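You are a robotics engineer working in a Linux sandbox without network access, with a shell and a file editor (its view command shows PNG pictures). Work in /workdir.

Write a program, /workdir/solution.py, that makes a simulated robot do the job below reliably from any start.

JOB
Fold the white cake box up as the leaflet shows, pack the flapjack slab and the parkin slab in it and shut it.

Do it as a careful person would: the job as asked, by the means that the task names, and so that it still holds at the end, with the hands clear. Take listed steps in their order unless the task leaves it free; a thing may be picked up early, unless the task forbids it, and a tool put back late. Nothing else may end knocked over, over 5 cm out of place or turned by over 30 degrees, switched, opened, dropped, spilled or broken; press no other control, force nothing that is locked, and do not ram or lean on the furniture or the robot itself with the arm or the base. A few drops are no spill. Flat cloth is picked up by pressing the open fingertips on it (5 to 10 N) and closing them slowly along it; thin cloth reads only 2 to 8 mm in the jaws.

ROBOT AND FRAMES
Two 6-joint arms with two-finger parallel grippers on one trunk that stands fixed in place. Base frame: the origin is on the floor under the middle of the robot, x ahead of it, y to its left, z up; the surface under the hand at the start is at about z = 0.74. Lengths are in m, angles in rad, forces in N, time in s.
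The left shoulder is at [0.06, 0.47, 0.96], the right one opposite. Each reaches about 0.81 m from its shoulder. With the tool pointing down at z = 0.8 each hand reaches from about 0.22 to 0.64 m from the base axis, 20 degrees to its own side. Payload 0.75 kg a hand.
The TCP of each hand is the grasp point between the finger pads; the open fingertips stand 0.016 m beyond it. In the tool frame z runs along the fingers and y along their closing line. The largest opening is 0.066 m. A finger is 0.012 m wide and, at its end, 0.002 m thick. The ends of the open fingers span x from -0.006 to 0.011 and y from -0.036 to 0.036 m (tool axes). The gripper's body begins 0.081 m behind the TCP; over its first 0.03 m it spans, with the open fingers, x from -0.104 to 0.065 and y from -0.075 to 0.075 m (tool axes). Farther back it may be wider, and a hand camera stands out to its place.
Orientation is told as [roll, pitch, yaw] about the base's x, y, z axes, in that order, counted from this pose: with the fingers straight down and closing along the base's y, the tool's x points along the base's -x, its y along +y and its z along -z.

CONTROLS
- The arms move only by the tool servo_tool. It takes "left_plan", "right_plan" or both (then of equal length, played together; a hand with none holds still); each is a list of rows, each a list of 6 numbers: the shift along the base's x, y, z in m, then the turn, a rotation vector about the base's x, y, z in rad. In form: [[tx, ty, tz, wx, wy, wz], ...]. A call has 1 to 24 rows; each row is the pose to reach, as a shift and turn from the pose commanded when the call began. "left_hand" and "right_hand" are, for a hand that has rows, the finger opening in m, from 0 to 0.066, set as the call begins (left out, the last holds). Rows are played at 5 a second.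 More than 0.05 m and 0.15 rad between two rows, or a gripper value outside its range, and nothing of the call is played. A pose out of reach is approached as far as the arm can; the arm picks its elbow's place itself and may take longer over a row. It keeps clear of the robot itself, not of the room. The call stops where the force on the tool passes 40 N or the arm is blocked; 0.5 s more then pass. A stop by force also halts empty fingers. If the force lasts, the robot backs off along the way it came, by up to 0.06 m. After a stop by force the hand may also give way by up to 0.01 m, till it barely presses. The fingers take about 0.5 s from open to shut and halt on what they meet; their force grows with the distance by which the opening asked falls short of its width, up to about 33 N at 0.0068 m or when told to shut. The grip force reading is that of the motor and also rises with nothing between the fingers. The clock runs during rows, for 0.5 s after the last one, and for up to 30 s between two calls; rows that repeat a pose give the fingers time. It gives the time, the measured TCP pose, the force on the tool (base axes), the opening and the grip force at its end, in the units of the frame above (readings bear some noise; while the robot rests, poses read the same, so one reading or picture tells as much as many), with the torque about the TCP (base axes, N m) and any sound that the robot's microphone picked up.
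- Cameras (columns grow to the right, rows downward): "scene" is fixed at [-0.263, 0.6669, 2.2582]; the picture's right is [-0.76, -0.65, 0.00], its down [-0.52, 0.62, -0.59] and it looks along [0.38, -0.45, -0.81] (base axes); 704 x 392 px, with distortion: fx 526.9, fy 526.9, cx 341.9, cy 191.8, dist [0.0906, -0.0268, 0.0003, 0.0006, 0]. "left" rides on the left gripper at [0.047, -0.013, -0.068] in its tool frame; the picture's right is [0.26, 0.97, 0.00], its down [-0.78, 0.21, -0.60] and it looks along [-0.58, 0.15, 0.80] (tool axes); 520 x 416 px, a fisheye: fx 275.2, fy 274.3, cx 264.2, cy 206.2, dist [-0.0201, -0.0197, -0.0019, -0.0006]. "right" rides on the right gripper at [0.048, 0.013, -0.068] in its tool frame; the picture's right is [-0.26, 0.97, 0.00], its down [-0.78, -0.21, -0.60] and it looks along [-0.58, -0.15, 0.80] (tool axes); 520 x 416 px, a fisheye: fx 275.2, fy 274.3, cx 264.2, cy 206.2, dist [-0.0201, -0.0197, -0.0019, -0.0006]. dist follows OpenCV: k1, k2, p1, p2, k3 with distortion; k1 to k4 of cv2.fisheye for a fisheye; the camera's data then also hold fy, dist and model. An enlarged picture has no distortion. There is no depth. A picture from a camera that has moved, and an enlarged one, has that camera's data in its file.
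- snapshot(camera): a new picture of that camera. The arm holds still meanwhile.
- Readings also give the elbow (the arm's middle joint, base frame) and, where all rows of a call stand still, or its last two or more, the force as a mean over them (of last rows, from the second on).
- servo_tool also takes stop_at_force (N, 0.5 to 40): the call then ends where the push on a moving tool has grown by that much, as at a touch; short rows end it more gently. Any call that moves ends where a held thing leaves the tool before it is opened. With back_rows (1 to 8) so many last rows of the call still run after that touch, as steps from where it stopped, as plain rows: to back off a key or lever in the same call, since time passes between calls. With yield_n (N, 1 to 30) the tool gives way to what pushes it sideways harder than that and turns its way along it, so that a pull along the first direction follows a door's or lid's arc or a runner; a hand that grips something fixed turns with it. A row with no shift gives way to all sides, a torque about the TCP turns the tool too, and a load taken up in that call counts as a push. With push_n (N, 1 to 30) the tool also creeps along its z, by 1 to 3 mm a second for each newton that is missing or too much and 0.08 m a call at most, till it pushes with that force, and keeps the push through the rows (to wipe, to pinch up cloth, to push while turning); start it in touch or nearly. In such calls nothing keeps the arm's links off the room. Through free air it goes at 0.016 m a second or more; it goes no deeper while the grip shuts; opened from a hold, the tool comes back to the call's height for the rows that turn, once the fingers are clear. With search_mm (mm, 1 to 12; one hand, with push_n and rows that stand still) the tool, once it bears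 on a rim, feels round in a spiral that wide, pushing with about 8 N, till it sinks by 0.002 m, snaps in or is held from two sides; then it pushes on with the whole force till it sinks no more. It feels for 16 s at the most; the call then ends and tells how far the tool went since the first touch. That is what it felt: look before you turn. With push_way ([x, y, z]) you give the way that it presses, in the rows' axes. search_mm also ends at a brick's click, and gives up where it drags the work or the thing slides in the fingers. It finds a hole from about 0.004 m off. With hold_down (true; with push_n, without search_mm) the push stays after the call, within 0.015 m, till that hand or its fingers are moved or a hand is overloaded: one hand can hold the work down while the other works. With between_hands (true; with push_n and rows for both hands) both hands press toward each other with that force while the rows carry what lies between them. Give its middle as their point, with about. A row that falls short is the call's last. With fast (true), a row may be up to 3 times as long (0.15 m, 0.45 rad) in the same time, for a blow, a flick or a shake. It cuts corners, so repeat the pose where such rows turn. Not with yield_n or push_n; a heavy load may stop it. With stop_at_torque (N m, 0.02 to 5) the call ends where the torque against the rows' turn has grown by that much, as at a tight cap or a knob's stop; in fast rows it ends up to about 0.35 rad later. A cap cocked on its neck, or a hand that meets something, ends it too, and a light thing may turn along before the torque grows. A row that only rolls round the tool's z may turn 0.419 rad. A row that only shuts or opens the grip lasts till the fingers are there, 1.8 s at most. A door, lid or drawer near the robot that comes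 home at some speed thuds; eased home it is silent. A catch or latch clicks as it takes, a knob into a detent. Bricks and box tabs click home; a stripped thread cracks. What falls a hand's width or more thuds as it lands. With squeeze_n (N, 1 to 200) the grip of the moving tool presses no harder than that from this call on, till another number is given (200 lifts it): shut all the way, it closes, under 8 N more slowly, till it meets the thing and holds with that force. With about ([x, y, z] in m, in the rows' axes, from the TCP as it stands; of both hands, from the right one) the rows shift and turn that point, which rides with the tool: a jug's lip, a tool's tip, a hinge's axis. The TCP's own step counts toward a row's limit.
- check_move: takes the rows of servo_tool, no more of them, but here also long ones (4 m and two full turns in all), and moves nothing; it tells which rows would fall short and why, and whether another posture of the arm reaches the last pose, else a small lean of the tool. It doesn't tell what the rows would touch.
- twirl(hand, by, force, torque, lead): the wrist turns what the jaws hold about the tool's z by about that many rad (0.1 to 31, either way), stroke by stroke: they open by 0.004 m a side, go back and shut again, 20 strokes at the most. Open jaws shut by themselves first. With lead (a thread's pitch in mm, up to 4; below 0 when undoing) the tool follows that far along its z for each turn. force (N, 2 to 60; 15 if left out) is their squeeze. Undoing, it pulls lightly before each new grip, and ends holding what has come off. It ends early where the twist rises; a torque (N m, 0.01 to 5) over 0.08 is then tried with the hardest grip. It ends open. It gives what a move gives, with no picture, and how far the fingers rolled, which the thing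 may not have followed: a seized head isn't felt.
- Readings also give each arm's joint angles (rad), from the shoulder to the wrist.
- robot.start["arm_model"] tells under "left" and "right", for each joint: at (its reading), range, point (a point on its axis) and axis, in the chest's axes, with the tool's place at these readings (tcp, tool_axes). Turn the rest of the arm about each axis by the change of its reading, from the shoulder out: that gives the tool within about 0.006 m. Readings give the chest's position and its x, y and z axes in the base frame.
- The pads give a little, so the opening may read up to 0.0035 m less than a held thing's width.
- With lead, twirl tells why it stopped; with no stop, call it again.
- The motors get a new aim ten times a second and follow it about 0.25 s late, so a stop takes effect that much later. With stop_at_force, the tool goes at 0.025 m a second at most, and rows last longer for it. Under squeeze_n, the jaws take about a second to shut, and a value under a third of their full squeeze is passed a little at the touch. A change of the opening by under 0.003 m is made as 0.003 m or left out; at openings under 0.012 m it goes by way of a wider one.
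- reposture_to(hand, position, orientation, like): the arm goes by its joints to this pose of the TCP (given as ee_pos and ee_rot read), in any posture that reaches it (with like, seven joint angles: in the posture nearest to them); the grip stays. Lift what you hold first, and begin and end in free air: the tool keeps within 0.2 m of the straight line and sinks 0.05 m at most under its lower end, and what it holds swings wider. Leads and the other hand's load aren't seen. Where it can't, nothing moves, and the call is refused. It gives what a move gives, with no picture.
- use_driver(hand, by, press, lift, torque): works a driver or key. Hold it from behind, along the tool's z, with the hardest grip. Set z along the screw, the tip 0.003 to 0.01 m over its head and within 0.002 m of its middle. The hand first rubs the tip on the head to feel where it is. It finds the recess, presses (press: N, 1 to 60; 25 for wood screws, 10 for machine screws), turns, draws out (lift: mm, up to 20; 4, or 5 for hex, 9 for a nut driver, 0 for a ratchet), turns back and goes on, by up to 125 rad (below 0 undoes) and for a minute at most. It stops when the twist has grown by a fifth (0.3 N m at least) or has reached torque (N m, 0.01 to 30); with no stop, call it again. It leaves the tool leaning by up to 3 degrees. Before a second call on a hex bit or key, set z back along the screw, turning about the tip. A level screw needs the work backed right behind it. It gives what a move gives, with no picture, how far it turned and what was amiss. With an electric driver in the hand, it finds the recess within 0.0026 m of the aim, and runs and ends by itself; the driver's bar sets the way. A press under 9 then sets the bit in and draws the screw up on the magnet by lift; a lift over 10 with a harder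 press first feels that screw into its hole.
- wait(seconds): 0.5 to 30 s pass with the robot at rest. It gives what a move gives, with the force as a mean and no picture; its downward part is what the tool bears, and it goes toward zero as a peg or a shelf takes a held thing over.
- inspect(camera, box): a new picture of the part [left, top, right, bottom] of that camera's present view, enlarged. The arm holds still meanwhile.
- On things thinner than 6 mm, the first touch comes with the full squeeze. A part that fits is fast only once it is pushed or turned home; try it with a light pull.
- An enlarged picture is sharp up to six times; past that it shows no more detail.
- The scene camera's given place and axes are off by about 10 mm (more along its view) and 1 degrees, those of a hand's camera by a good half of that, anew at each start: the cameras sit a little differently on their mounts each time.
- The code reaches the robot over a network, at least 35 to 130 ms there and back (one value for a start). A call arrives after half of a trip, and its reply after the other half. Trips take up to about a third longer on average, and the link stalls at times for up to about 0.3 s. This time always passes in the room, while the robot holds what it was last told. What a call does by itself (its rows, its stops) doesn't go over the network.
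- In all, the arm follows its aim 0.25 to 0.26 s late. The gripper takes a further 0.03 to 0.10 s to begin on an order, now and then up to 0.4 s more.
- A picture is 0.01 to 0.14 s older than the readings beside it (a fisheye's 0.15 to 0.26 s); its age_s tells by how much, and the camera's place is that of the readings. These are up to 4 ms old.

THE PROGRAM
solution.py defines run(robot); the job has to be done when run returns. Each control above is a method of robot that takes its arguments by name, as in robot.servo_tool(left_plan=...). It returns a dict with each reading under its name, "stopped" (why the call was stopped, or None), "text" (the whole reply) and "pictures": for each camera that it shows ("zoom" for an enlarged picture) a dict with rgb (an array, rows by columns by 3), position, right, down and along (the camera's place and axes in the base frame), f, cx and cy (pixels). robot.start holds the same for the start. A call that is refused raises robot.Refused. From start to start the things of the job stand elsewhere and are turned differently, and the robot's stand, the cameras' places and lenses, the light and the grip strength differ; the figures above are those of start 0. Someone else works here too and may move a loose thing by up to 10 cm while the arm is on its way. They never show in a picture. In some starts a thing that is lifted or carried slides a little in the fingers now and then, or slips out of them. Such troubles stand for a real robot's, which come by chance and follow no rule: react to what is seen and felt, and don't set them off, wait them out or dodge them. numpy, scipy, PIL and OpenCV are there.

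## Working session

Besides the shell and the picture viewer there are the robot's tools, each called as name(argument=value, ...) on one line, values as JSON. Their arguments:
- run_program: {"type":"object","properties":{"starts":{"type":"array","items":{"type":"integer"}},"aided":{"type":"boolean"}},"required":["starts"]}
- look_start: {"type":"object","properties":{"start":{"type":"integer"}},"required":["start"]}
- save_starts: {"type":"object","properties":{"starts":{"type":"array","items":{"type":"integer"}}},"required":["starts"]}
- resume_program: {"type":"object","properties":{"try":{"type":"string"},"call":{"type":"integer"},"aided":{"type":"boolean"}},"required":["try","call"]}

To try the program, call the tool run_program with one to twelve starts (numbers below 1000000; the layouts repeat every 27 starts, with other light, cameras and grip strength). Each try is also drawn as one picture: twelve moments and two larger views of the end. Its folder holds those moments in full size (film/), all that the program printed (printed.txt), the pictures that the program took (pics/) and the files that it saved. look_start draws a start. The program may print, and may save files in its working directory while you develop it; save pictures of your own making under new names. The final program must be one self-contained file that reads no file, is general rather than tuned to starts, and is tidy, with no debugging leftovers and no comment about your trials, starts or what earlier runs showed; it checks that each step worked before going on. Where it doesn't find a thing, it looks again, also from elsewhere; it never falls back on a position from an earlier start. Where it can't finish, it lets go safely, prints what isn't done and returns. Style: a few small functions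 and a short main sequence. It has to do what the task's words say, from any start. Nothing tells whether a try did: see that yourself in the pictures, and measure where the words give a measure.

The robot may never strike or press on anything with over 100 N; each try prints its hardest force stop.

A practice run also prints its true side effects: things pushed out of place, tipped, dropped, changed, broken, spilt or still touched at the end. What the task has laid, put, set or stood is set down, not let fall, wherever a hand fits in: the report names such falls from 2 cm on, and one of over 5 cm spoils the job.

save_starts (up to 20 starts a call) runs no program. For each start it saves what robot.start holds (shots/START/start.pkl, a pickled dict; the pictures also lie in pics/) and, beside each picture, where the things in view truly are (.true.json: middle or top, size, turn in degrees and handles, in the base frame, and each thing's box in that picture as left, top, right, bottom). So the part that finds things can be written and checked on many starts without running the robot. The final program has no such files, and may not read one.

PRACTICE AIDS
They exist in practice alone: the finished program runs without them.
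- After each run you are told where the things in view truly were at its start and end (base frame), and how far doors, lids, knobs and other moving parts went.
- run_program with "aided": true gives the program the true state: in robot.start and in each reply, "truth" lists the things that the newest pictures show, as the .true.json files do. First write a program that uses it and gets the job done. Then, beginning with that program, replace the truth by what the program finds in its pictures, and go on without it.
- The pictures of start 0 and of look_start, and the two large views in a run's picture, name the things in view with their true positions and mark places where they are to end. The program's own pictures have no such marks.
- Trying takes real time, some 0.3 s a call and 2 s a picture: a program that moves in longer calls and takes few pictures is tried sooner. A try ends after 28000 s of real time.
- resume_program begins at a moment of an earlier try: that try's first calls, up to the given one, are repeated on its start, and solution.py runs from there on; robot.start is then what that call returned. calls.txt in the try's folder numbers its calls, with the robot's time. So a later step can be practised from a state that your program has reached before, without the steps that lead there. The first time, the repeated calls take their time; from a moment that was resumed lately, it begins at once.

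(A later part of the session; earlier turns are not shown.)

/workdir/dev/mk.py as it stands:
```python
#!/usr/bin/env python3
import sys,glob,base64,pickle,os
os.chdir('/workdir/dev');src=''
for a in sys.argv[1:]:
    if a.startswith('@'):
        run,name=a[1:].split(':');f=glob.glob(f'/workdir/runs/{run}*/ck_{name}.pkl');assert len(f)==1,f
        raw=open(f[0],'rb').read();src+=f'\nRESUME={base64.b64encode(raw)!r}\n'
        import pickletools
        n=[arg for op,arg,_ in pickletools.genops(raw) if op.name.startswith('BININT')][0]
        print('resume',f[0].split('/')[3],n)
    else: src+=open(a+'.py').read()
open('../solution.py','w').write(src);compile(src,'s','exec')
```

```bash
cd /workdir/f; cat e_steps.py g_main.py z_dev.py mk.py
```

```text
# ---------------------------------------------------------------- moving the box

def slide(rig, box, spot):
    """Both hands press on the flat blank and slide it to a spot."""
    stages = [box.at(*(box.spot + (spot - box.spot) * t)) for t in np.linspace(0, 1, 7)]

    def path(hand, point):
        return [touching(put(stage.pose, (*point, CARD)), lean(SIGN[hand] * 90, 35)) for stage in stages]

    def margin(paths):
        front, back = (np.array(paths[hand])[:, :3] for hand in (FRONT, BACK))
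        reach = [np.linalg.norm(T[:, :, 3] - HAND * T[:, :, 2] - SHOULDER[hand], axis=1) for hand, T in ((FRONT, front), (BACK, back))]
        return min(575 - np.max(reach), min(front[:, 0, 3].min(), back[:, 0, 3].min()) - 280, 545 - front[:, 0, 3].max(),
                   (back - front)[:, 1, 3].min() - 100, np.linalg.norm((back - front)[:, :, 3], axis=1).min() - 150)

    options = [[path(hand, (x, y)) for x in (-40, 0, 40) for y in ys] for hand, ys in ((FRONT, (-105, -45, 10)), (BACK, (60, 100, 150, 200)))]
    paths = max(({FRONT: front, BACK: back} for front in options[0] for back in options[1]), key=margin)
    for hand, path in paths.items():
        come(rig, hand, [raised(path[0], 8), path[-1]], SHUT, back=0, up=60, watch=box)
    rig.move_both({hand: [path[0], (path[0], down(12))] for hand, path in paths.items()}, step=4)
    ways = {hand: [unit(B[:3, 3] - A[:3, 3]) * 5 + down(12) for A, B in zip(path, path[1:])] for hand, path in paths.items()}
    rig.move_both({hand: [(path[0], ways[hand][0]), *zip(path[1:], ways[hand])] for hand, path in paths.items()}, step=8, hold=2)
    rig.move_both({hand: [(path[-1], FREE), raised(path[-1], 50)] for hand, path in paths.items()}, step=12)
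    return stages[-1]


def front_grip(box, slant=0):
    return box.place("base") @ tool_at((0, -73.2, 22), lean(0, slant))


def take_front(rig, box, goal, slant=0):
    """The front hand pinches the front wall and takes the box to goal, rocking it on its back crease if need be."""
    path = [front_grip(box.folded({"base": angle}), slant) for angle in np.linspace(box.angles["base"], goal.angles["base"], 4)]
    path.append(front_grip(goal, slant))
    come(rig, FRONT, path, 40, back=45, up=15, watch=box)
    pinch(rig, FRONT)
    rig.move(FRONT, *path[1:], step=9, hold=2)


def rocked(box, on_lid):
    """The box with its bent back crease lying on its lid, or on its base."""
    bend = box.angles["base"] + box.angles["back wall"]
    return box.folded({"base": bend * on_lid, "back wall": bend * (not on_lid)})


def carry_box(rig, box, spot, on_lid):
    goal = rocked(box, on_lid).at(*spot)
    take_front(rig, box, goal, 18)
    leave(rig, FRONT, 40, 45, 15)
    return goal


# ---------------------------------------------------------------- folding the sides, wings and flap

class Edge:
    """Stops for an open hand whose outer fingertip works at the free edge of a flat panel."""
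    OPENING = 44

    def __init__(self, box, name, along, roll, rock, slant, tilt):
        _, way, self.crease, outline = PANELS[name]
        self.pose, self.out, self.length = box.pose, vec(*way, 0), (outline @ way).max() - self.crease
        self.along, self.roll, self.rock, self.slant, self.tilt = along, roll, rock, slant, tilt

    def stop(self, reach, height, inward, upward, slant, tilt=10, yaw=0, corner=0):
        out, side = self.out, np.cross((0, 0, 1), self.out)
        R = lean(np.degrees(np.arctan2(out[1], out[0])), 0, self.roll)
        R = rz(np.radians(yaw)) @ turn(side * np.radians(tilt)) @ turn(out * np.radians(slant)) @ R
        tip = vec(3.4 + 4.9 * corner * np.sign(R[:, 0] @ side), self.OPENING / 2 * np.sign(R[:, 1] @ out), 15)
        T = self.pose @ tool_at(out * (self.crease + reach) + np.abs(side) * self.along + (0, 0, height), R, tip)
        return T, self.pose[:3, :3] @ (vec(0, 0, upward) - out * inward)

    def catching(self):
        """One corner of the tip lifts the edge a little by friction, and the other corner swings in under it."""
        L, s = self.length, self.rock
        return [self.stop(L + away, height, inward, upward, s * slant, 10, s * yaw, s) for away, height, inward, upward, slant, yaw in
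                ((8, 7, 0, 0, 0, 12), (8, 0, 0, -1, 0, 12), (0, 0, 4, -1, 0, 12), (0, 0, 18, -1, 0, 12), (0, 5, 18, 1, 20, 12),
                 (0, 5, 18, 2, 20, -3))]

    def pushing(self, degrees, force=5, away=0):
        a, L, t = np.radians(degrees), self.length, np.clip((degrees - 45) / 45, 0, 1)
        slant, tilt = 20 * self.rock * (1 - t) + self.slant * t, np.interp(degrees, (0, 30), (10, self.tilt))
        if degrees < 50:
            inward = np.interp(degrees, (15, 45), (18, 9)) * force / 5
            return self.stop(L * np.cos(a) + away, L * np.sin(a) - 4, inward, 0.6 * force, slant, tilt, -3 * self.rock, -self.rock)
        reach, height = 0.7 * L * np.cos(a) + 1.5 * np.sin(a), 1.5 + 0.7 * L * np.sin(a) - 1.5 * np.cos(a)
        return self.stop(reach + away, height, force * np.sin(a), force * np.cos(a), slant, tilt, 0, -np.sign(slant))


# For each panel: where the front hand presses, how the back hand meets the edge, and how far it bends the crease.
EDGE_FOLDS = {
    "far side": ((-15, -50), (26, -90, -1, -33, 28), 147),
    "near side": ((10, -48), (6, -90, 1, 22, 18), 147),
    "far wing": ((-29, 168), (232, -90, -1, -35, 9), 160),
    "near wing": ((32, 168), (222, -90, 1, 17, 25), 160),
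    "flap": ((0, 150), (-2, 90, 1, 5, 30), 143),
}
HOLD = 25


def fold_edge(rig, box, name):
    """One hand holds the card down; the other turns a panel up by its edge and overbends it, so that it stays upright."""
    def lift(*stops, **options):
        against = [(holding, down(HOLD) - 0.6 * vec(*push) * (1, 1, 0)) for _, push in stops]
        rig.move_both({BACK: stops, FRONT: against}, **options)

    point, manner, top = EDGE_FOLDS[name]
    edge, arm, angle = Edge(box, name, *manner), rig.arms[BACK], box.angles[name]
    start = edge.catching() if angle < 20 else [edge.pushing(min(angle - 8, 70), 0, away=8)]
    rising = [a for a in (15, 30, 45) if a > angle]
    holding = press(rig, FRONT, box, *point, lean(90, 35), HOLD)
    come(rig, BACK, start + [edge.pushing(a) for a in (45, 90, top)], edge.OPENING, back=0, up=60)
    sag = arm.sag
    for stop in start[1:] + [edge.pushing(a) for a in rising]:
        lift(stop, step=3)
    lift(*[edge.pushing(a) for a in np.linspace(85, top, 5)], step=5, hold=2)
    for _ in range(2):
        arm.learn_sag()
        lift(edge.pushing(top), hold=2)
    rig.call("wait", seconds=5)
    arm.sag = sag
    lift(edge.pushing(115, 0), edge.pushing(85, 0), edge.stop(20, 0.7 * edge.length + 6, 0, 0, edge.slant, edge.tilt), step=8)
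    leave(rig, BACK, edge.OPENING, 40, 50)
    park(rig, BACK)
    leave(rig, FRONT, SHUT, 30, 60)
    return box


# ---------------------------------------------------------------- folding the ears, the front wall and the back wall

def side_grip(box, angle=90):
    return box.folded({"near side": angle}).place("near side") @ tool_at((-99, 15, CARD / 2), lean(-32, 90, -90))


def steady(rig, box):
    """The back hand takes the near side, slides the box to where its front is worked on and presses it down there."""
    goal = box.at(375, 10, 0).folded({"near side": 90})
    come(rig, BACK, [side_grip(box, box.angles["near side"]), side_grip(goal)], 40, back=50, up=30, watch=box)
    pinch(rig, BACK)
    rig.move(BACK, side_grip(goal), (side_grip(goal), down(12)), step=12, hold=2)
    return goal


def sweep_ear(rig, hand, box, name, R, top=135):
    """Shut fingers sweep an ear round by its top edge, past the square so that it stays there."""
    x, y = np.sign(PANELS[name][3][0])
    stops = []
    for angle in np.linspace(-15, top, 8):
        frame = box.folded({name: angle}).place(name)
        point = put(frame, (x * 128, y * 103, -10.5))
        stops.append((tool_at(point, box.pose[:3, :3] @ R, vec(2.4, 0, 1)), frame[:3, 2] * np.clip(angle / 40, 0, 3)))
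    come(rig, hand, stops, SHUT, back=0, up=50)
    rig.move(hand, *stops[1:], step=8)
    rig.call("wait", seconds=6)
    rig.move(hand, stops[5], (stops[4][0], FREE), raised(stops[4][0], 50), step=10)


def fold_front_ears(rig, box):
    box = steady(rig, box)
    for name, heading in (("far front ear", 90), ("near front ear", 115)):
        sweep_ear(rig, FRONT, box, name, lean(heading, 25))
    park(rig, FRONT)
    leave(rig, BACK, 40, 55, 50)
    return box


def fold_back_ears(rig, box):
    goal = box.at(350, -90, 0)
    take_front(rig, box, goal)
    rig.move(FRONT, (front_grip(goal), down(12)))
    for name, heading in (("far back ear", -70), ("near back ear", -110)):
        sweep_ear(rig, BACK, goal, name, lean(heading, 30))
    park(rig, BACK)
    leave(rig, FRONT, 40, 45, 30)
    return goal


def fold_front_wall(rig, box):
    """Scoop up the front wall, roll its inner part over the ears and pinch it flat against the outer part."""
    def rolling(box, wall, roll, tilt, opening, force):
        frame = box.folded({"front wall": wall, "wall top": roll, "inner wall": roll}).place("inner wall")
        R = box.place("base")[:3, :3] @ rx(np.radians(tilt)) @ DOWN
        return tool_at(put(frame, (0, -164, 0)), R, TIP + (0, opening / 2 + 1, 0)), frame[:3, 2] * force

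    def pinching(opening, height, tilt=0):
        return box.pose @ tool_at((0, -78, height), rx(np.radians(tilt)) @ DOWN, TIP - (0, opening / 2, 0))

    box = steady(rig, box)
    lifted, under = box.folded({"base": 9}), raised(rolling(box, 0, 0, 48, 0, 0)[0], 8)
    rig.move(BACK, (side_grip(box), FREE), side_grip(lifted))
    come(rig, FRONT, [pose(p=(0, -35, 0)) @ under, rolling(box, 90, 90, 0, 8, 0)], SHUT, back=15, up=60)
    rig.move(FRONT, under, rolling(lifted, 20, 4, 48, 0, 1), step=8)
    rig.move_both({BACK: [side_grip(box), (side_grip(box), down(14))],
                   FRONT: [rolling(box, 38, 9, 44, 0, 2), rolling(box, 45, 11, 42, 0, 3)]})
    rig.move(FRONT, rolling(box, 55, 14, 38, 44, 3), grip=44, step=9, hold=1)
    rig.move(FRONT, *[rolling(box, wall, roll, tilt, 44, force) for wall, roll, tilt, force in
                      ((75, 19, 30, 4), (90, 25, 24, 5), (91, 35, 18, 6), (91, 45, 12, 6), (90, 55, 5, 6))], step=5)
    rig.move(FRONT, rolling(box, 90, 65, 0, 35, 6), grip=35, squeeze_n=HARD, step=5)
    rig.move(FRONT, (pinching(28, 15), down(2)), grip=28, step=5)
    rig.move(FRONT, (pinching(20, 10), FREE), grip=SHUT, step=5, hold=3)
    for tilt in (6, 12, 18, 0):
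        rig.move(FRONT, pinching(rig.arms[FRONT].opening, 10, tilt), step=5, hold=2)
    leave(rig, FRONT, 30, 55, 30)
    seat_tabs(rig, box)
    park(rig, FRONT)
    leave(rig, BACK, 40, 55, 50)
    return box


def seat_tabs(rig, box, watch=None):
    """Press on the front wall's top, so that its tabs go home in their slots."""
    T = box.pose @ tool_at((0, -72, 51), lean(90, 0))
    come(rig, FRONT, [raised(T, 10)], SHUT, back=0, up=50, watch=watch)
    rig.move(FRONT, T, (T, down(20)), step=4, hold=3)
    rig.move(FRONT, (T, FREE), raised(T, 50), step=10)
    return box


def fold_back_wall(rig, box):
    """Hold the back wall flat and tip the tray up against it; the box then lies on its lid, with the crease bent."""
    def tipping(degrees, force, away=0):
        frame = box.folded({"base": degrees}).place("base")
        return tool_at(put(frame, (0, -78.5 - away, 27)), box.pose[:3, :3] @ lean(90, 45, 90)), frame[:3, :3] @ (0, force, force / 10)

    press(rig, BACK, box, 0, 113, turn(np.radians([-36, 3, 0])) @ lean(120, 0), 22)
    stops = [tipping(0, 0, 10)] + [tipping(angle, 11) for angle in np.linspace(0, 90, 10)]
    come(rig, FRONT, stops, SHUT, back=15, up=60)
    rig.move(FRONT, stops[1], hold=3)
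    rig.move(FRONT, *stops[2:], step=7)
    rig.call("wait", seconds=5)
    rig.move(FRONT, *[tipping(angle, 3) for angle in (75, 60, 50)], tipping(45, 0, 12), step=8)
    leave(rig, FRONT, SHUT, 20, 30)
    park(rig, FRONT)
    leave(rig, BACK, SHUT, 30, 60)
    return box


# ---------------------------------------------------------------- the slabs

SLAB_LOOKS = [(300, 350, 1000, 0, 0, 0), (450, 350, 1000, 0, 0, 0), (300, 130, 1020, 0, 0, 0), (430, 130, 1020, 0, 0, 0),
              (230, 470, 1000, 20, 0, 0), (450, 500, 1000, 0, 0, 0)]
SLOTS = {BACK: -32, FRONT: 30.5}


def sight_slabs(rig, names):
    """Where these slabs lie, from as many stations as it takes."""
    spots = {}
    for station in SLAB_LOOKS:
        for hand in HANDS:
            if len(spots) < len(names):
                view = tour(rig, hand, [station])[0]
                seen = {name: find_slab(view, name, (150, 720), (-620, 620), 4) for name in names if name not in spots}
                spots.update({name: spot for name, (score, spot) in seen.items() if score > 0.62})
    if len(spots) < len(names):
        raise Failed("a slab cannot be found")
    return spots


def slab_grips(arm, spot, goal, leans):
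    """The best pair of tool poses to take a slab at spot and to have it at the pose goal.
    leans are the turns of the hand, about the goal's x and y, that may be used."""
    def merit(pair):
        q, p = arm.joints(pair[0]), arm.joints(pair[1])
        if q is None or p is None:
            return -100
        stretch = max(np.linalg.norm(put(T, (0, 0, -HAND)) - SHOULDER[arm.hand]) for T in pair)
        return min(joint_room(q), joint_room(p), 0.3) * 5 - 0.1 * np.abs(q - p).sum() - max(stretch - 545, 0) / 40 - 4 * pair[0][2, 2]

    places = [goal @ tool_at((0, 0, 8), turn(np.radians([*leaning, 0])) @ lean(heading, 0)) for leaning in leans for heading in (0, 180)]
    return max(((on_table(*(spot + (0, 0, flip))) @ inv(goal) @ T, T) for T in places for flip in (0, 180)), key=merit)


def move_slab(rig, hand, name, spot, goal, leans, height):
    """Take a slab, looking at it again on the way down, carry it at this height and set it down at the pose goal."""
    arm = rig.arms[hand]
    grip, place = slab_grips(arm, spot, goal, leans)
    hover(rig, hand, [raised(grip, 110), grip, raised(place, height)], OPEN)
    for above in (110, 30):
        rig.reach(hand, raised(grip, above), step=15, within=2)
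        score, seen = find_slab(rig.picture(hand), name, *[(c - 60, c + 60) for c in spot[:2]], 1.5)
        seen[2] = spot[2] + (seen[2] - spot[2] + 90) % 180 - 90
        if score < 0.6 or np.abs(seen - spot).max() > (40 if above > 50 else 10):
            raise Failed(f"the {name} has been moved")
        grip, spot = on_table(*seen) @ inv(on_table(*spot)) @ grip, seen
    rig.reach(hand, raised(grip, 25), grip, step=8)
    if not 44 < shut(rig, hand, 4) < 54:
        raise Failed(f"the fingers have missed the {name}")
    rig.move(hand, raised(grip, 12), step=8)
    rig.move(hand, raised(grip, height), raised(place, height), step=20, hold=2)
    if height > 20:
        rig.reach(hand, raised(place, 58))
        rig.reach(hand, raised(place, 10), step=10)
    rig.move(hand, place, step=3, hold=2)
    leave(rig, hand, 56, 50, 30)
    park(rig, hand)


def side_of(spot):
    return BACK if spot[1] > 0 else FRONT


def clear_slabs(rig, box):
    """Put the slabs at the table's ends, out of the way of the folding."""
    leans = [(a, b) for a in (-7, 0, 7) for b in (-20, 0, 20)]
    for _ in range(2 * TRIES):
        spots = {name: spot for name, spot in sight_slabs(rig, BANDS).items() if abs(spot[1]) < 435 + 35 * abs(np.sin(np.radians(spot[2])))}
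        if not spots:
            return box
        try:
            for name, spot in spots.items():
                move_slab(rig, side_of(spot), name, spot, on_table(450, np.sign(spot[1]) * 455, 0), leans, 10)
        except Failed:
            let_go(rig)
    raise Failed("the slabs cannot be moved")


def is_packed(box, spot):
    corners = put(inv(box.pose) @ on_table(*spot), [SLAB * (a, b, 0) / 2 for a in (-1, 1) for b in (-1, 1)])
    return (np.abs(corners[:, :2]) < (83, 75)).all()


def pack_slabs(rig, box):
    for name, spot in sight_slabs(rig, BANDS).items():
        if not is_packed(box, spot):
            hand = side_of(spot)
            goal = box.pose @ pose(rz(np.pi / 2), (SLOTS[hand], 3, CARD))
            move_slab(rig, hand, name, spot, goal, [(0, -6 * SIGN[hand])], 165 if hand == BACK else 70)
    if not all(is_packed(box, spot) for spot in sight_slabs(rig, BANDS).values()):
        raise Failed("a slab is not in the box")
    return box


# ---------------------------------------------------------------- shutting the lid

def shut_lid(rig, box):
    """The front hand holds the front wall and leads the flap in behind it, while the back hand brings the lid over."""
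    def astride(depth, opening, tilt):
        R = box.pose[:3, :3] @ lean(90, tilt, 90)
        return tool_at(put(box.pose, (0, -68.3, 51)), R, vec(3.4, opening / 2 * np.sign(R[2, 1]), 15 - depth))

    def closing(wall, lid, force, y=248, tilt=45, away=0):
        frame = box.folded({"back wall": wall, "lid": lid}).place("lid")
        R = box.pose[:3, :3] @ lean(-90, tilt, 90)
        if wall + lid < 69:
            point = put(frame, (0, 269, -away)) + 20 * unit(R @ vec(0, 0.42 * np.sign(R[:, 1] @ box.pose[:3, 1]), 1))
        else:
            point = put(frame, (0, y, -away))
        corner = max((vec(3.4, s * 1.8, 15) for s in (-1, 1)), key=lambda c: R @ c @ frame[:3, 2])
        return tool_at(point, R, corner), frame[:3, 2] * force

    wall = box.angles["back wall"]
    come(rig, FRONT, [astride(4, 17, 42)], 24, back=25, up=30, watch=box)
    pinch(rig, FRONT, 12)
    rig.move(FRONT, (astride(4, 17, 42), down(4)), hold=1)
    come(rig, BACK, [closing(wall, 0, 0, away=10), closing(90, 90, 0, 212, 42)], SHUT, back=50, up=10)
    rig.move(BACK, closing(wall, 0, 1), *[closing(a, 0, 2) for a in (52, 68, 80, 90) if a > wall], step=10, hold=2)
    rig.move(BACK, closing(90, 15, 2, 244, 44), closing(90, 30, 2, 240, 42), closing(90, 45, 3, 235, 40), step=8, hold=2)
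    rig.move(BACK, closing(90, 60, 3, 212, 42), step=5, hold=2)
    for tilt in (33, 24):
        rig.move(FRONT, astride(5, 15, tilt), step=4, hold=2)
    for lid, force in ((66, 5), (72, 7), (78, 8), (83, 8)):
        rig.move(BACK, closing(90, lid, force, 212, 42), step=4, hold=2)
    rig.move(FRONT, (astride(5, 15, 40), FREE), grip=rig.arms[FRONT].opening + 4, hold=2)
    rig.move(FRONT, backed(astride(5, 15, 40), 30))
    rig.move(BACK, closing(90, 90, 14, 212, 42), step=4, hold=4)
    leave(rig, BACK, SHUT, 0, 60)
    return box


# ---------------------------------------------------------------- the job

def poses_of(box):
    """The ways in which the box may be lying."""
    return [rocked(box, True), rocked(box, False)] if box.angles["base"] + box.angles["back wall"] > 15 else [box]


def bring(rig, box, spot, on_lid):
    """Move the box to a spot, unless it lies there."""
    for _ in range(TRIES):
        if (np.abs(box.spot - spot) < (12, 22, 5)).all() and (box.angles["base"] > 15) == on_lid:
            return box
        box = carry_box(rig, box, spot, on_lid) if box.angles["front wall"] > 45 else slide(rig, box, vec(*spot))
        box = look(rig, poses_of(box))
    raise Failed("the box does not go where it is needed")


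def carry_out(rig, box, action, spot, on_lid, folds, least):
    """Do a step until it has worked. folds are the angles that it should leave, least those that must be seen."""
    trouble = None
    for _ in range(TRIES + 1):
        try:
            if spot:
                box = bring(rig, box, spot, on_lid)
            box = action(rig, box)
            box = look(rig, poses_of(box.folded(folds)) + poses_of(box)[:bool(folds)], least)
            short = [name for name in least if box.angles[name] < least[name]]
            if not short:
                return box
            trouble = Failed(f"the {short[0]} does not stay folded")
        except Failed as error:
            trouble = error
            let_go(rig)
            box = look(rig, poses_of(box), least)
    raise trouble


def edge_step(name, spot, angle, least):
    return f"folding the {name}", lambda rig, box: fold_edge(rig, box, name), spot, "side" not in name, {name: angle}, {name: least}


ROLLED = dict.fromkeys(["front wall", "wall top", "inner wall", "far side", "near side", "far front ear", "near front ear"], 89.5)
PACKING = (335, -20, 0)
STEPS = [
    ("clearing the table", clear_slabs, None, False, {}, {}),
    edge_step("far side", (318, 70, 19), 84, 70),
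    edge_step("near side", (420, 12, 6), 84, 70),
    ("folding the front ears", fold_front_ears, None, False, {"far front ear": 80, "near front ear": 80}, {"far front ear": 50, "near front ear": 50}),
    ("folding the front wall", fold_front_wall, None, False, ROLLED, {"front wall": 83, "wall top": 70, "inner wall": 70}),
    ("folding the back ears", fold_back_ears, None, False, {"far back ear": 83, "near back ear": 83}, {"far back ear": 50, "near back ear": 50}),
    ("folding the back wall", fold_back_wall, (350, -90, 0), False, {"base": 37}, {"base": 25}),
    edge_step("far wing", (351, -90, 2), 89, 80),
    edge_step("near wing", (433, -180, 3), 89, 80),
    edge_step("flap", (371, -150, 0), 80, 62),
    ("locking the front wall's tabs", lambda rig, box: seat_tabs(rig, box, box), PACKING, False, {}, {}),
    ("packing the slabs", pack_slabs, PACKING, False, {}, {}),
    ("shutting the lid", shut_lid, PACKING, False, {"back wall": 89, "lid": 91}, {"back wall": 80, "lid": 82}),
]


def run(robot):
    rig, left_to_do = Rig(robot), ["finding the box"] + [step[0] for step in STEPS]
    try:
        box = survey(rig)
        for what, *step in STEPS:
            left_to_do.pop(0)
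            box = carry_out(rig, box, *step)
        print("The box is folded, packed and shut.")
    except (Failed, robot.Refused) as trouble:
        print(f"Not done: {', '.join(left_to_do)} ({trouble}).")
        try:
            let_go(rig)
        except (Failed, robot.Refused):
            print("The hands could not be parked.")


import pickle,base64,traceback,sys,time
np.set_printoptions(precision=1,suppress=True,linewidth=220)
LOC={'':(0,0),'left lid wing':(-95.3,199.4),'right lid wing':(95.3,199.4),'lid':(0,196.3),'left back ear':(-105.4,100.3),'right back ear':(105.4,100.3),'back wall':(0,100.8),'lid flap':(0,287.2),'right front ear':(105.5,-102.3),'left front ear':(-105.5,-102.3),'front wall':(0,-100.8),'left side':(-105.7,0),'right side':(105.7,0),'wall top':(0,-128.1),'inner wall':(0,-155.1)}
NAMES={'far side':'right side','near side':'left side','far front ear':'right front ear','near front ear':'left front ear','far back ear':'right back ear','near back ear':'left back ear','far wing':'right lid wing','near wing':'left lid wing','flap':'lid flap','base':''}
SHORT={n:''.join(w[0] for w in n.split()).upper() if ' ' in n else n for n in PANELS};SHORT.update({'front wall':'front','back wall':'back','wall top':'top','inner wall':'inner'})
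class D: n=0;t=0;log=open('log.txt','w');seen={};true=None;gauge=np.eye(4);mirrored=False;calls=[];rig=None
def say(*a): print(D.n,*a,file=D.log);D.log.flush()
class Spy:
    def __init__(s,robot): s.robot=robot;s.start=robot.start;s.Refused=robot.Refused
    def __getattr__(s,name):
        def f(**k):
            D.n+=1
            try: r=getattr(s.robot,name)(**k)
            except s.Refused as e: say('  REFUSED',name,str(e)[:70]);raise
            D.t=r.get('time',D.t);who=[f.name for f in traceback.extract_stack()[-9:-1] if f.name not in ('call','play','move','move_both','f','<lambda>','run','carry_out','wrapped_')]
            D.calls.append((D.n,name,who,{a:b for a,b in k.items() if 'plan' not in a},{a:b for a,b in r.items() if a not in('pictures','text')}))
            if name in('snapshot','inspect'):
                for t in r.get('truth',[]): D.seen[t['name']]=(D.n,t)
            elif name=='servo_tool':
                extra=[l[:160] for l in r['text'].split('\n') if not l.startswith(('time','left_','right_','chest','left joints','right joints','stops so far'))]
                if extra: say('  NOTE',who[-2:],extra)
            return r
        return f
def true_box(since):
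    """true state in the program's world"""
    T={k[15:]:t for k,(n,t) in D.seen.items() if n>since and k.startswith('white')}
    def key(n):
        k=NAMES.get(n,n)
        return k.replace('right','X').replace('left','right').replace('X','left') if D.mirrored else k
    old=D.true.angles if D.true else dict.fromkeys(PANELS,0.)
    ang={**old,'back wall':old['back wall']+old['base'],'base':0,**{n:T[key(n)]['now'] for n in PANELS if n!='base' and 'now' in T.get(key(n),{})}};b0=Box((0,0,0),ang)
    N=[n for n in PANELS if 'centre' in T.get(key(n),{})]
    if len(N)<3: return None,[]
    A=np.array([put(b0.place(n),(*LOC[NAMES.get(n,n)],1.5)) for n in N])-(0,0,TABLE);B=np.array([T[key(n)]['centre'] for n in N])*1000*(1,-1 if D.mirrored else 1,1)
    R=Rotation.align_vectors(B-B.mean(0),A-A.mean(0))[0].as_matrix();P=pose(R,B.mean(0)-R@A.mean(0))
    tilt=-np.degrees(np.arcsin(R[2,1]));tilt*=abs(tilt)>3;yaw=spot_of(P)[2];c=put(P,(0,76.5,1.5))
    ang.update({'base':tilt,'back wall':ang['back wall']-tilt})
    D.true=Box((*(c[:2]-76.5*rz(np.radians(yaw))[:2,1]),yaw),ang);return D.true,[n for n in PANELS if 'now' in T.get(key(n),{})]+['base']
def hook(name):
    def deco(f):
        g=globals()[name];globals()[name]=lambda *a,**k:f(g,*a,**k)
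    return deco
@hook('survey')
def _(f,rig):
    b=f(rig);D.mirrored=rig.arms['left'].name!='left';t,_=true_box(0)
    if t: D.gauge=b.pose@inv(t.pose)
    say('survey',b.spot,'M'*D.mirrored,t and b.spot-t.spot);return b
@hook('track')
def _(f,*a): r=f(*a);D.found[id(r[0])]=r[1];return r
D.found={}
@hook('look')
def _(f,rig,g,panels=()):
    n=D.n;old=D.true.angles if D.true else {};b=f(rig,g,panels);t,seen=true_box(n)
    show=[k for k in PANELS if k in panels or t and abs(t.angles[k]-old.get(k,0))>2.5]
    say(' look',b.spot.round(),'%.2f'%D.found.get(id(b),0),*(['err',b.spot-spot_of(D.gauge@t.pose)] if t else []),*[f"{SHORT[k]}={b.angles[k]:.0f}"+(f"/{t.angles[k]:.0f}" if k in seen else '') for k in show]);return b
@hook('let_go')
def _(f,rig):
    e=sys.exc_info();say(' FAILED',repr(e[1])[:150],[x.name for x in traceback.extract_tb(e[2]) if x.name not in('_','<lambda>')][1:]);f(rig)
@hook('sight_slabs')
def _(f,rig,names): r=f(rig,names);say(' slabs',*[v.round() for v in r.values()]);return r
def note(rig,h,tag,box=None,part=TIP):
    a=rig.arms[h];R=box.pose[:3,:3].T if box else np.eye(3)
    say('   ',tag,h[0],*([put(inv(box.pose)@a.tool(),part)] if box else []),'lag',R@a.lag(part),'F',R@a.force,'w %.1f'%a.opening)
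def angles(rig,h,*names):
    n=D.n;rig.picture(h);keep=D.true;t,seen=true_box(n);D.true=keep
    return t and ' '.join(f'{SHORT[k]}={t.angles[k]:.1f}' for k in names if k in seen)+f' {spot_of(D.gauge@t.pose)}'
def checkpoint(rig,box,k):
    d=dict(k=k,n=D.n,box=(box.spot,box.angles),arms={h:{**a.__dict__,'clear':np.packbits(a.clear>0)} for h,a in rig.arms.items()},D=(D.gauge,D.mirrored,D.true and (D.true.spot,D.true.angles)))
    pickle.dump(d,open(f'ck_{k}.pkl','wb'))
def run(robot):
    import zlib
    rig=D.rig=Rig(Spy(robot));first=0;t0=time.time()
    try:
        if 'RESUME' in globals():
            d=pickle.loads(zlib.decompress(base64.b64decode(RESUME)));first,D.n,box=d['k'],d['n'],Box(*d['box']);D.gauge,D.mirrored,t=d['D'];D.true=t and Box(*t)
            for h,a in d['arms'].items(): rig.arms[h].__dict__.update(a);rig.arms[h].clear=np.float32(np.unpackbits(a['clear']).reshape(416,520))
        else: box=survey(rig)
        for k,(what,*step) in list(enumerate(STEPS))[first:globals().get('STOP')]:
            checkpoint(rig,box,k);say(f'== {k} {what}');box=carry_out(rig,box,*step)
        checkpoint(rig,box,k+1);say('DONE','t=%.0f real=%.0f'%(D.t,time.time()-t0))
    except Exception as e:
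        say('GAVE UP',repr(e),'' if isinstance(e,Failed) else traceback.format_exc()[-600:])
    pickle.dump(D.calls,open('calls.pkl','wb'))
#!/usr/bin/env python3
# mk.py [final] [@RUN:START:K] [stop=K] [extra files]
import sys,glob,base64,pickle,os,zlib
os.chdir('/workdir/f');src=''.join(open(m+'.py').read() for m in ('a_core','b_box','c_see','d_moves','e_steps','g_main'))
if 'final' not in sys.argv: src+=open('z_dev.py').read()
for a in sys.argv[1:]:
    if a.startswith('@'):
        run,s,k=a[1:].split(':');f=glob.glob(f'/workdir/runs/{run}_start{s}/ck_{k}.pkl')[0];raw=open(f,'rb').read()
        src+=f'\nRESUME={base64.b64encode(zlib.compress(raw))!r}\n';print('resume',f.split('/')[3],pickle.loads(raw)['n'])
    elif a.startswith('stop='): src+=f'\nSTOP={a[5:]}\n'
    elif a!='final': src+=open(a+'.py').read()
open('../solution.py','w').write(src);compile(src,'s','exec')
```

```bash
cd /workdir/runs; ls -la --time-style=full-iso 053_start11 053_start14 | head -60; cat 053_start11/log.txt; cat 053_start14/log.txt; ls 053_start11/pics | wc -l; ls --time-style=full-iso -l 053_start11/pics | awk '{print $7,$9}' | sed -n '2p;$p'; ls --time-style=full-iso -l 053_start14/pics | awk '{print $7,$9}' | sed -n '2p;$p'
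```

```text
053_start11:
total 3144
drwxr-xr-x  4 agent agent    4096 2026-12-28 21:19:46.592732716 +0000 .
drwxr-xr-x 63 agent agent    4096 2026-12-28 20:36:18.160844151 +0000 ..
-rw-r--r--  1 agent agent 1388290 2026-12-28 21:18:56.752734845 +0000 calls.pkl
-rw-r--r--  1 agent agent    7430 1970-01-01 00:00:00.000000000 +0000 calls.txt
-rw-r--r--  1 agent agent   57495 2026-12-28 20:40:30.744833360 +0000 ck_0.pkl
-rw-r--r--  1 agent agent   57495 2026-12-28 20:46:03.576819142 +0000 ck_1.pkl
-rw-r--r--  1 agent agent   57505 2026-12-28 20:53:30.945114986 +0000 ck_2.pkl
-rw-r--r--  1 agent agent   57515 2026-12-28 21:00:46.945098354 +0000 ck_3.pkl
drwxr-xr-x  2 agent agent    4096 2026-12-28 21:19:46.384732725 +0000 film
-rw-r--r--  1 agent agent 1483943 1970-01-01 00:00:00.000000000 +0000 film.png
-rw-r--r--  1 agent agent    1038 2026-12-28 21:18:56.740734846 +0000 log.txt
drwxr-xr-x  2 agent agent    4096 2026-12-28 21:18:54.229987643 +0000 pics
-rw-r--r--  1 agent agent       0 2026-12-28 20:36:18.725575269 +0000 printed.txt
-rw-r--r--  1 agent agent   66085 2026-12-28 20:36:18.166238442 +0000 solution.py

053_start14:
total 2248
drwxr-xr-x  4 agent agent    4096 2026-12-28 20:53:27.400800181 +0000 .
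drwxr-xr-x 63 agent agent    4096 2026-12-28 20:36:18.160844151 +0000 ..
-rw-r--r--  1 agent agent  659079 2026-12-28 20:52:58.500801416 +0000 calls.pkl
-rw-r--r--  1 agent agent    3680 1970-01-01 00:00:00.000000000 +0000 calls.txt
-rw-r--r--  1 agent agent   57337 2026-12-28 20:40:23.006209447 +0000 ck_0.pkl
-rw-r--r--  1 agent agent   57337 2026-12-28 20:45:48.932819767 +0000 ck_1.pkl
drwxr-xr-x  2 agent agent    4096 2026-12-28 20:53:27.372800182 +0000 film
-rw-r--r--  1 agent agent 1431874 1970-01-01 00:00:00.000000000 +0000 film.png
-rw-r--r--  1 agent agent     951 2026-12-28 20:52:58.488801416 +0000 log.txt
drwxr-xr-x  2 agent agent    4096 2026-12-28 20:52:57.610633395 +0000 pics
-rw-r--r--  1 agent agent       0 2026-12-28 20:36:16.975834176 +0000 printed.txt
-rw-r--r--  1 agent agent   66085 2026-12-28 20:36:16.402653607 +0000 solution.py
40 survey [339.7   4.7   1.1]  [ 4.1  0.6 -0.2]
40 == 0 clearing the table
46  slabs [546. 308.  88.] [ 414. -320.  120.]
88  slabs [450. 452. 178.] [ 450. -452.  178.]
90  look [340.   5.   1.] 0.96 err [0.3 0.3 0. ]
90 == 1 folding the far side
114  look [325.  66.  16.] 0.92 err [-0.7  0.3  0.1]
147  look [323.  67.  18.] 0.87 err [-0.4 -0.6  0.2] FS=89/85 FBE=0/-9
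147 == 2 folding the near side
172  look [410.  19.   9.] 0.92 err [-0.6 -0.4 -0.1] FFE=0/-9
207  look [413.  20.   9.] 0.93 err [-2.6 -1.1 -0.2] NS=81
207 == 3 folding the front ears
222  FAILED Failed('the right hand has met something on its way') ['fold_front_ears', 'sweep_ear', 'come', 'reach', 'settle']
232  look [378.  17.   0.] 0.96 err [-3.7  0.7 -0.3] FFE=-6/-6 FBE=0/-6 NFE=-0/-1
267  look [373.  10.  -1.] 0.96 err [-6.3  0.9 -0.9] FFE=2/1 NFE=80/81
299  look [371.   6.  -2.] 0.96 err [-5.7  0.9 -0.9] FFE=2/1 NFE=80/82
333  look [373.   6.  -1.] 0.96 err [-5.8  0.8 -0.8] FFE=2/2 NFE=80/84
333 GAVE UP Failed('the far front ear does not stay folded') 
40 survey [429.8 -33.6  72.1] M [-1.4  2.3  0.5]
40 == 0 clearing the table
46  slabs [518. 384.  68.] [ 438. -292.  112.]
88  slabs [446. 452.   2.] [ 450. -452.  178.]
90  look [429. -34.  72.] 0.83 err [-0.5 -0.1  0.1]
90 == 1 folding the far side
111  look [331.  58.  31.] 0.87 err [-0.4 -0.4 -0.2]
133  look [321.  66.  23.] 0.87 err [-1.  -0.5 -0.4]
136  FAILED Failed('the box has been moved') ['fold_edge', 'press', 'come']
142  look [323.  65.  23.] 0.89 err [ 0.  -1.1 -0.2] FS=-6/0
145  FAILED Failed('the box has been moved') ['fold_edge', 'press', 'come']
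151  look [322.  66.  23.] 0.88 err [-0.3 -0.5 -0.3] FS=-6/0
154  FAILED Failed('the box has been moved') ['fold_edge', 'press', 'come']
160  look [323.  66.  23.] 0.89 err [ 0.  -0.2 -0.2] FS=-4/0
163  FAILED Failed('the box has been moved') ['fold_edge', 'press', 'come']
169  look [322.  66.  23.] 0.87 err [-0.3 -0.2 -0.3] FS=-6/0
169 GAVE UP Failed('the box has been moved') 
110
00:00:00.000000000 000_left.json
00:00:00.000000000 379_right.png
00:00:00.000000000 000_left.json
00:00:00.000000000 201_left.png
```

```bash
cd /workdir/runs; head -30 053_start11/calls.txt | cut -c1-200; tail -5 053_start11/calls.txt | cut -c1-200; ls -l --time-style=full-iso -d 05* 04* | awk '{print $6,$7,$9}'
```

```text
1 1.4 s servo_tool
2 4.0 s reposture_to
3 5.4 s servo_tool
4 8.1 s reposture_to
5 9.5 s servo_tool
6 9.6 s snapshot
7 13.2 s servo_tool
8 13.3 s snapshot
9 17.6 s servo_tool
10 17.7 s snapshot
11 20.3 s servo_tool
12 20.4 s snapshot
13 24.8 s servo_tool
14 24.9 s snapshot
15 30.1 s servo_tool
16 30.2 s snapshot
17 33.8 s servo_tool
18 33.9 s snapshot
19 39.4 s servo_tool
20 40.2 s servo_tool
21 40.3 s snapshot
22 43.7 s servo_tool
23 45.1 s servo_tool
24 45.2 s snapshot
25 48.8 s servo_tool
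26 48.9 s snapshot
27 53.2 s servo_tool
28 53.4 s snapshot
29 56.0 s servo_tool
30 56.1 s snapshot
329 689.0 s servo_tool
330 691.2 s servo_tool
331 694.5 s reposture_to
332 694.6 s snapshot
333 694.8 s snapshot
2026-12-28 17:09:02.833375401 040_start11
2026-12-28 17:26:56.109329550 041_start11
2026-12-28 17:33:39.009312337 042_start11
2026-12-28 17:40:41.725294279 043_start11
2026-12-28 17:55:54.001255305 044_start11
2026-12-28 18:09:30.837220409 045_start11
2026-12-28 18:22:09.485187999 046_start11
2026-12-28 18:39:39.421143145 047_start11
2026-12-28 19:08:21.909069558 048_start11
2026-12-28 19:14:36.809053542 049_start11
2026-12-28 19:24:00.453029462 050_start11
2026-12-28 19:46:39.672971395 051_start11
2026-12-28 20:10:23.444910570 052_start0
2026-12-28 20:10:56.036909178 052_start12
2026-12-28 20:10:16.792910854 052_start14
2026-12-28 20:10:20.460910698 052_start18
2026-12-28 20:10:24.952910506 052_start23
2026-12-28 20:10:49.792909445 052_start25
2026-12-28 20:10:45.208909640 052_start5
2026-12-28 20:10:55.564909198 052_start7
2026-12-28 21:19:46.592732716 053_start11
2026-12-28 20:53:27.400800181 053_start14
```

```bash
cd /workdir/runs; for d in 052_* 051_* 050_* 049_* 047_* 046_*; do echo $d $(stat -c %y $d/solution.py | cut -c12-19) $(stat -c %y $d/log.txt 2>/dev/null| cut -c12-19) $(stat -c %y $d/film | cut -c12-19) $(head -1 $d/calls.txt | cut -c1-60) ... $(tail -1 $d/calls.txt); done; free -g; ps aux --sort=-%cpu | head -5
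```

```text
052_start0 20:05:15 20:10:23 1 2.6 s reposture_to ... 53 95.4 s snapshot
052_start12 20:06:03 20:10:56 1 2.7 s reposture_to ... 53 96.8 s snapshot
052_start14 20:05:11 20:10:16 1 2.5 s reposture_to ... 53 92.3 s snapshot
052_start18 20:05:15 20:10:20 1 2.6 s reposture_to ... 53 92.6 s snapshot
052_start23 20:05:14 20:10:24 1 2.5 s reposture_to ... 53 96.0 s snapshot
052_start25 20:06:01 20:10:49 1 2.6 s reposture_to ... 53 95.1 s snapshot
052_start5 20:06:03 20:10:45 1 2.6 s reposture_to ... 53 93.5 s snapshot
052_start7 20:06:04 20:10:55 1 2.2 s reposture_to ... 53 96.2 s snapshot
051_start11 19:30:58 19:46:39 1 4.0 s servo_tool ... 139 211.5 s snapshot
050_start11 19:16:25 19:24:00 1 4.0 s servo_tool ... 622 1008.2 s inspect
049_start11 19:09:10 19:14:36 1 4.0 s servo_tool ... 590 953.8 s snapshot
047_start11 18:34:39 18:39:39 1 4.0 s servo_tool ... 570 926.5 s snapshot
046_start11 18:11:07 18:22:09 1 4.0 s servo_tool ... 604 985.5 s inspect
               total        used        free      shared  buff/cache   available
Mem:               3           0           3           0           0           3
Swap:              0           0           0
USER       PID %CPU %MEM    VSZ   RSS TTY      STAT START   TIME COMMAND
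agent     7638  5.4  0.0   5792  3028 ?        S    21:30   0:00 bash /dev/fd/3
root         1  0.2  0.3  65964 13560 ?        S<Ll 09:34   1:50 /process_api --firecracker-init --addr 0.0.0.0:2024 --max-ws-buffer-size 32768 --block-local-connections --log-vsock-port 5002 --control-vsock-port 5001 --listen-vsock-port 2024 --tcp-readiness-only --auth-required
root      6979  0.0  0.0      0     0 ?        I    20:17   0:00 [kworker/0:0-events]
```

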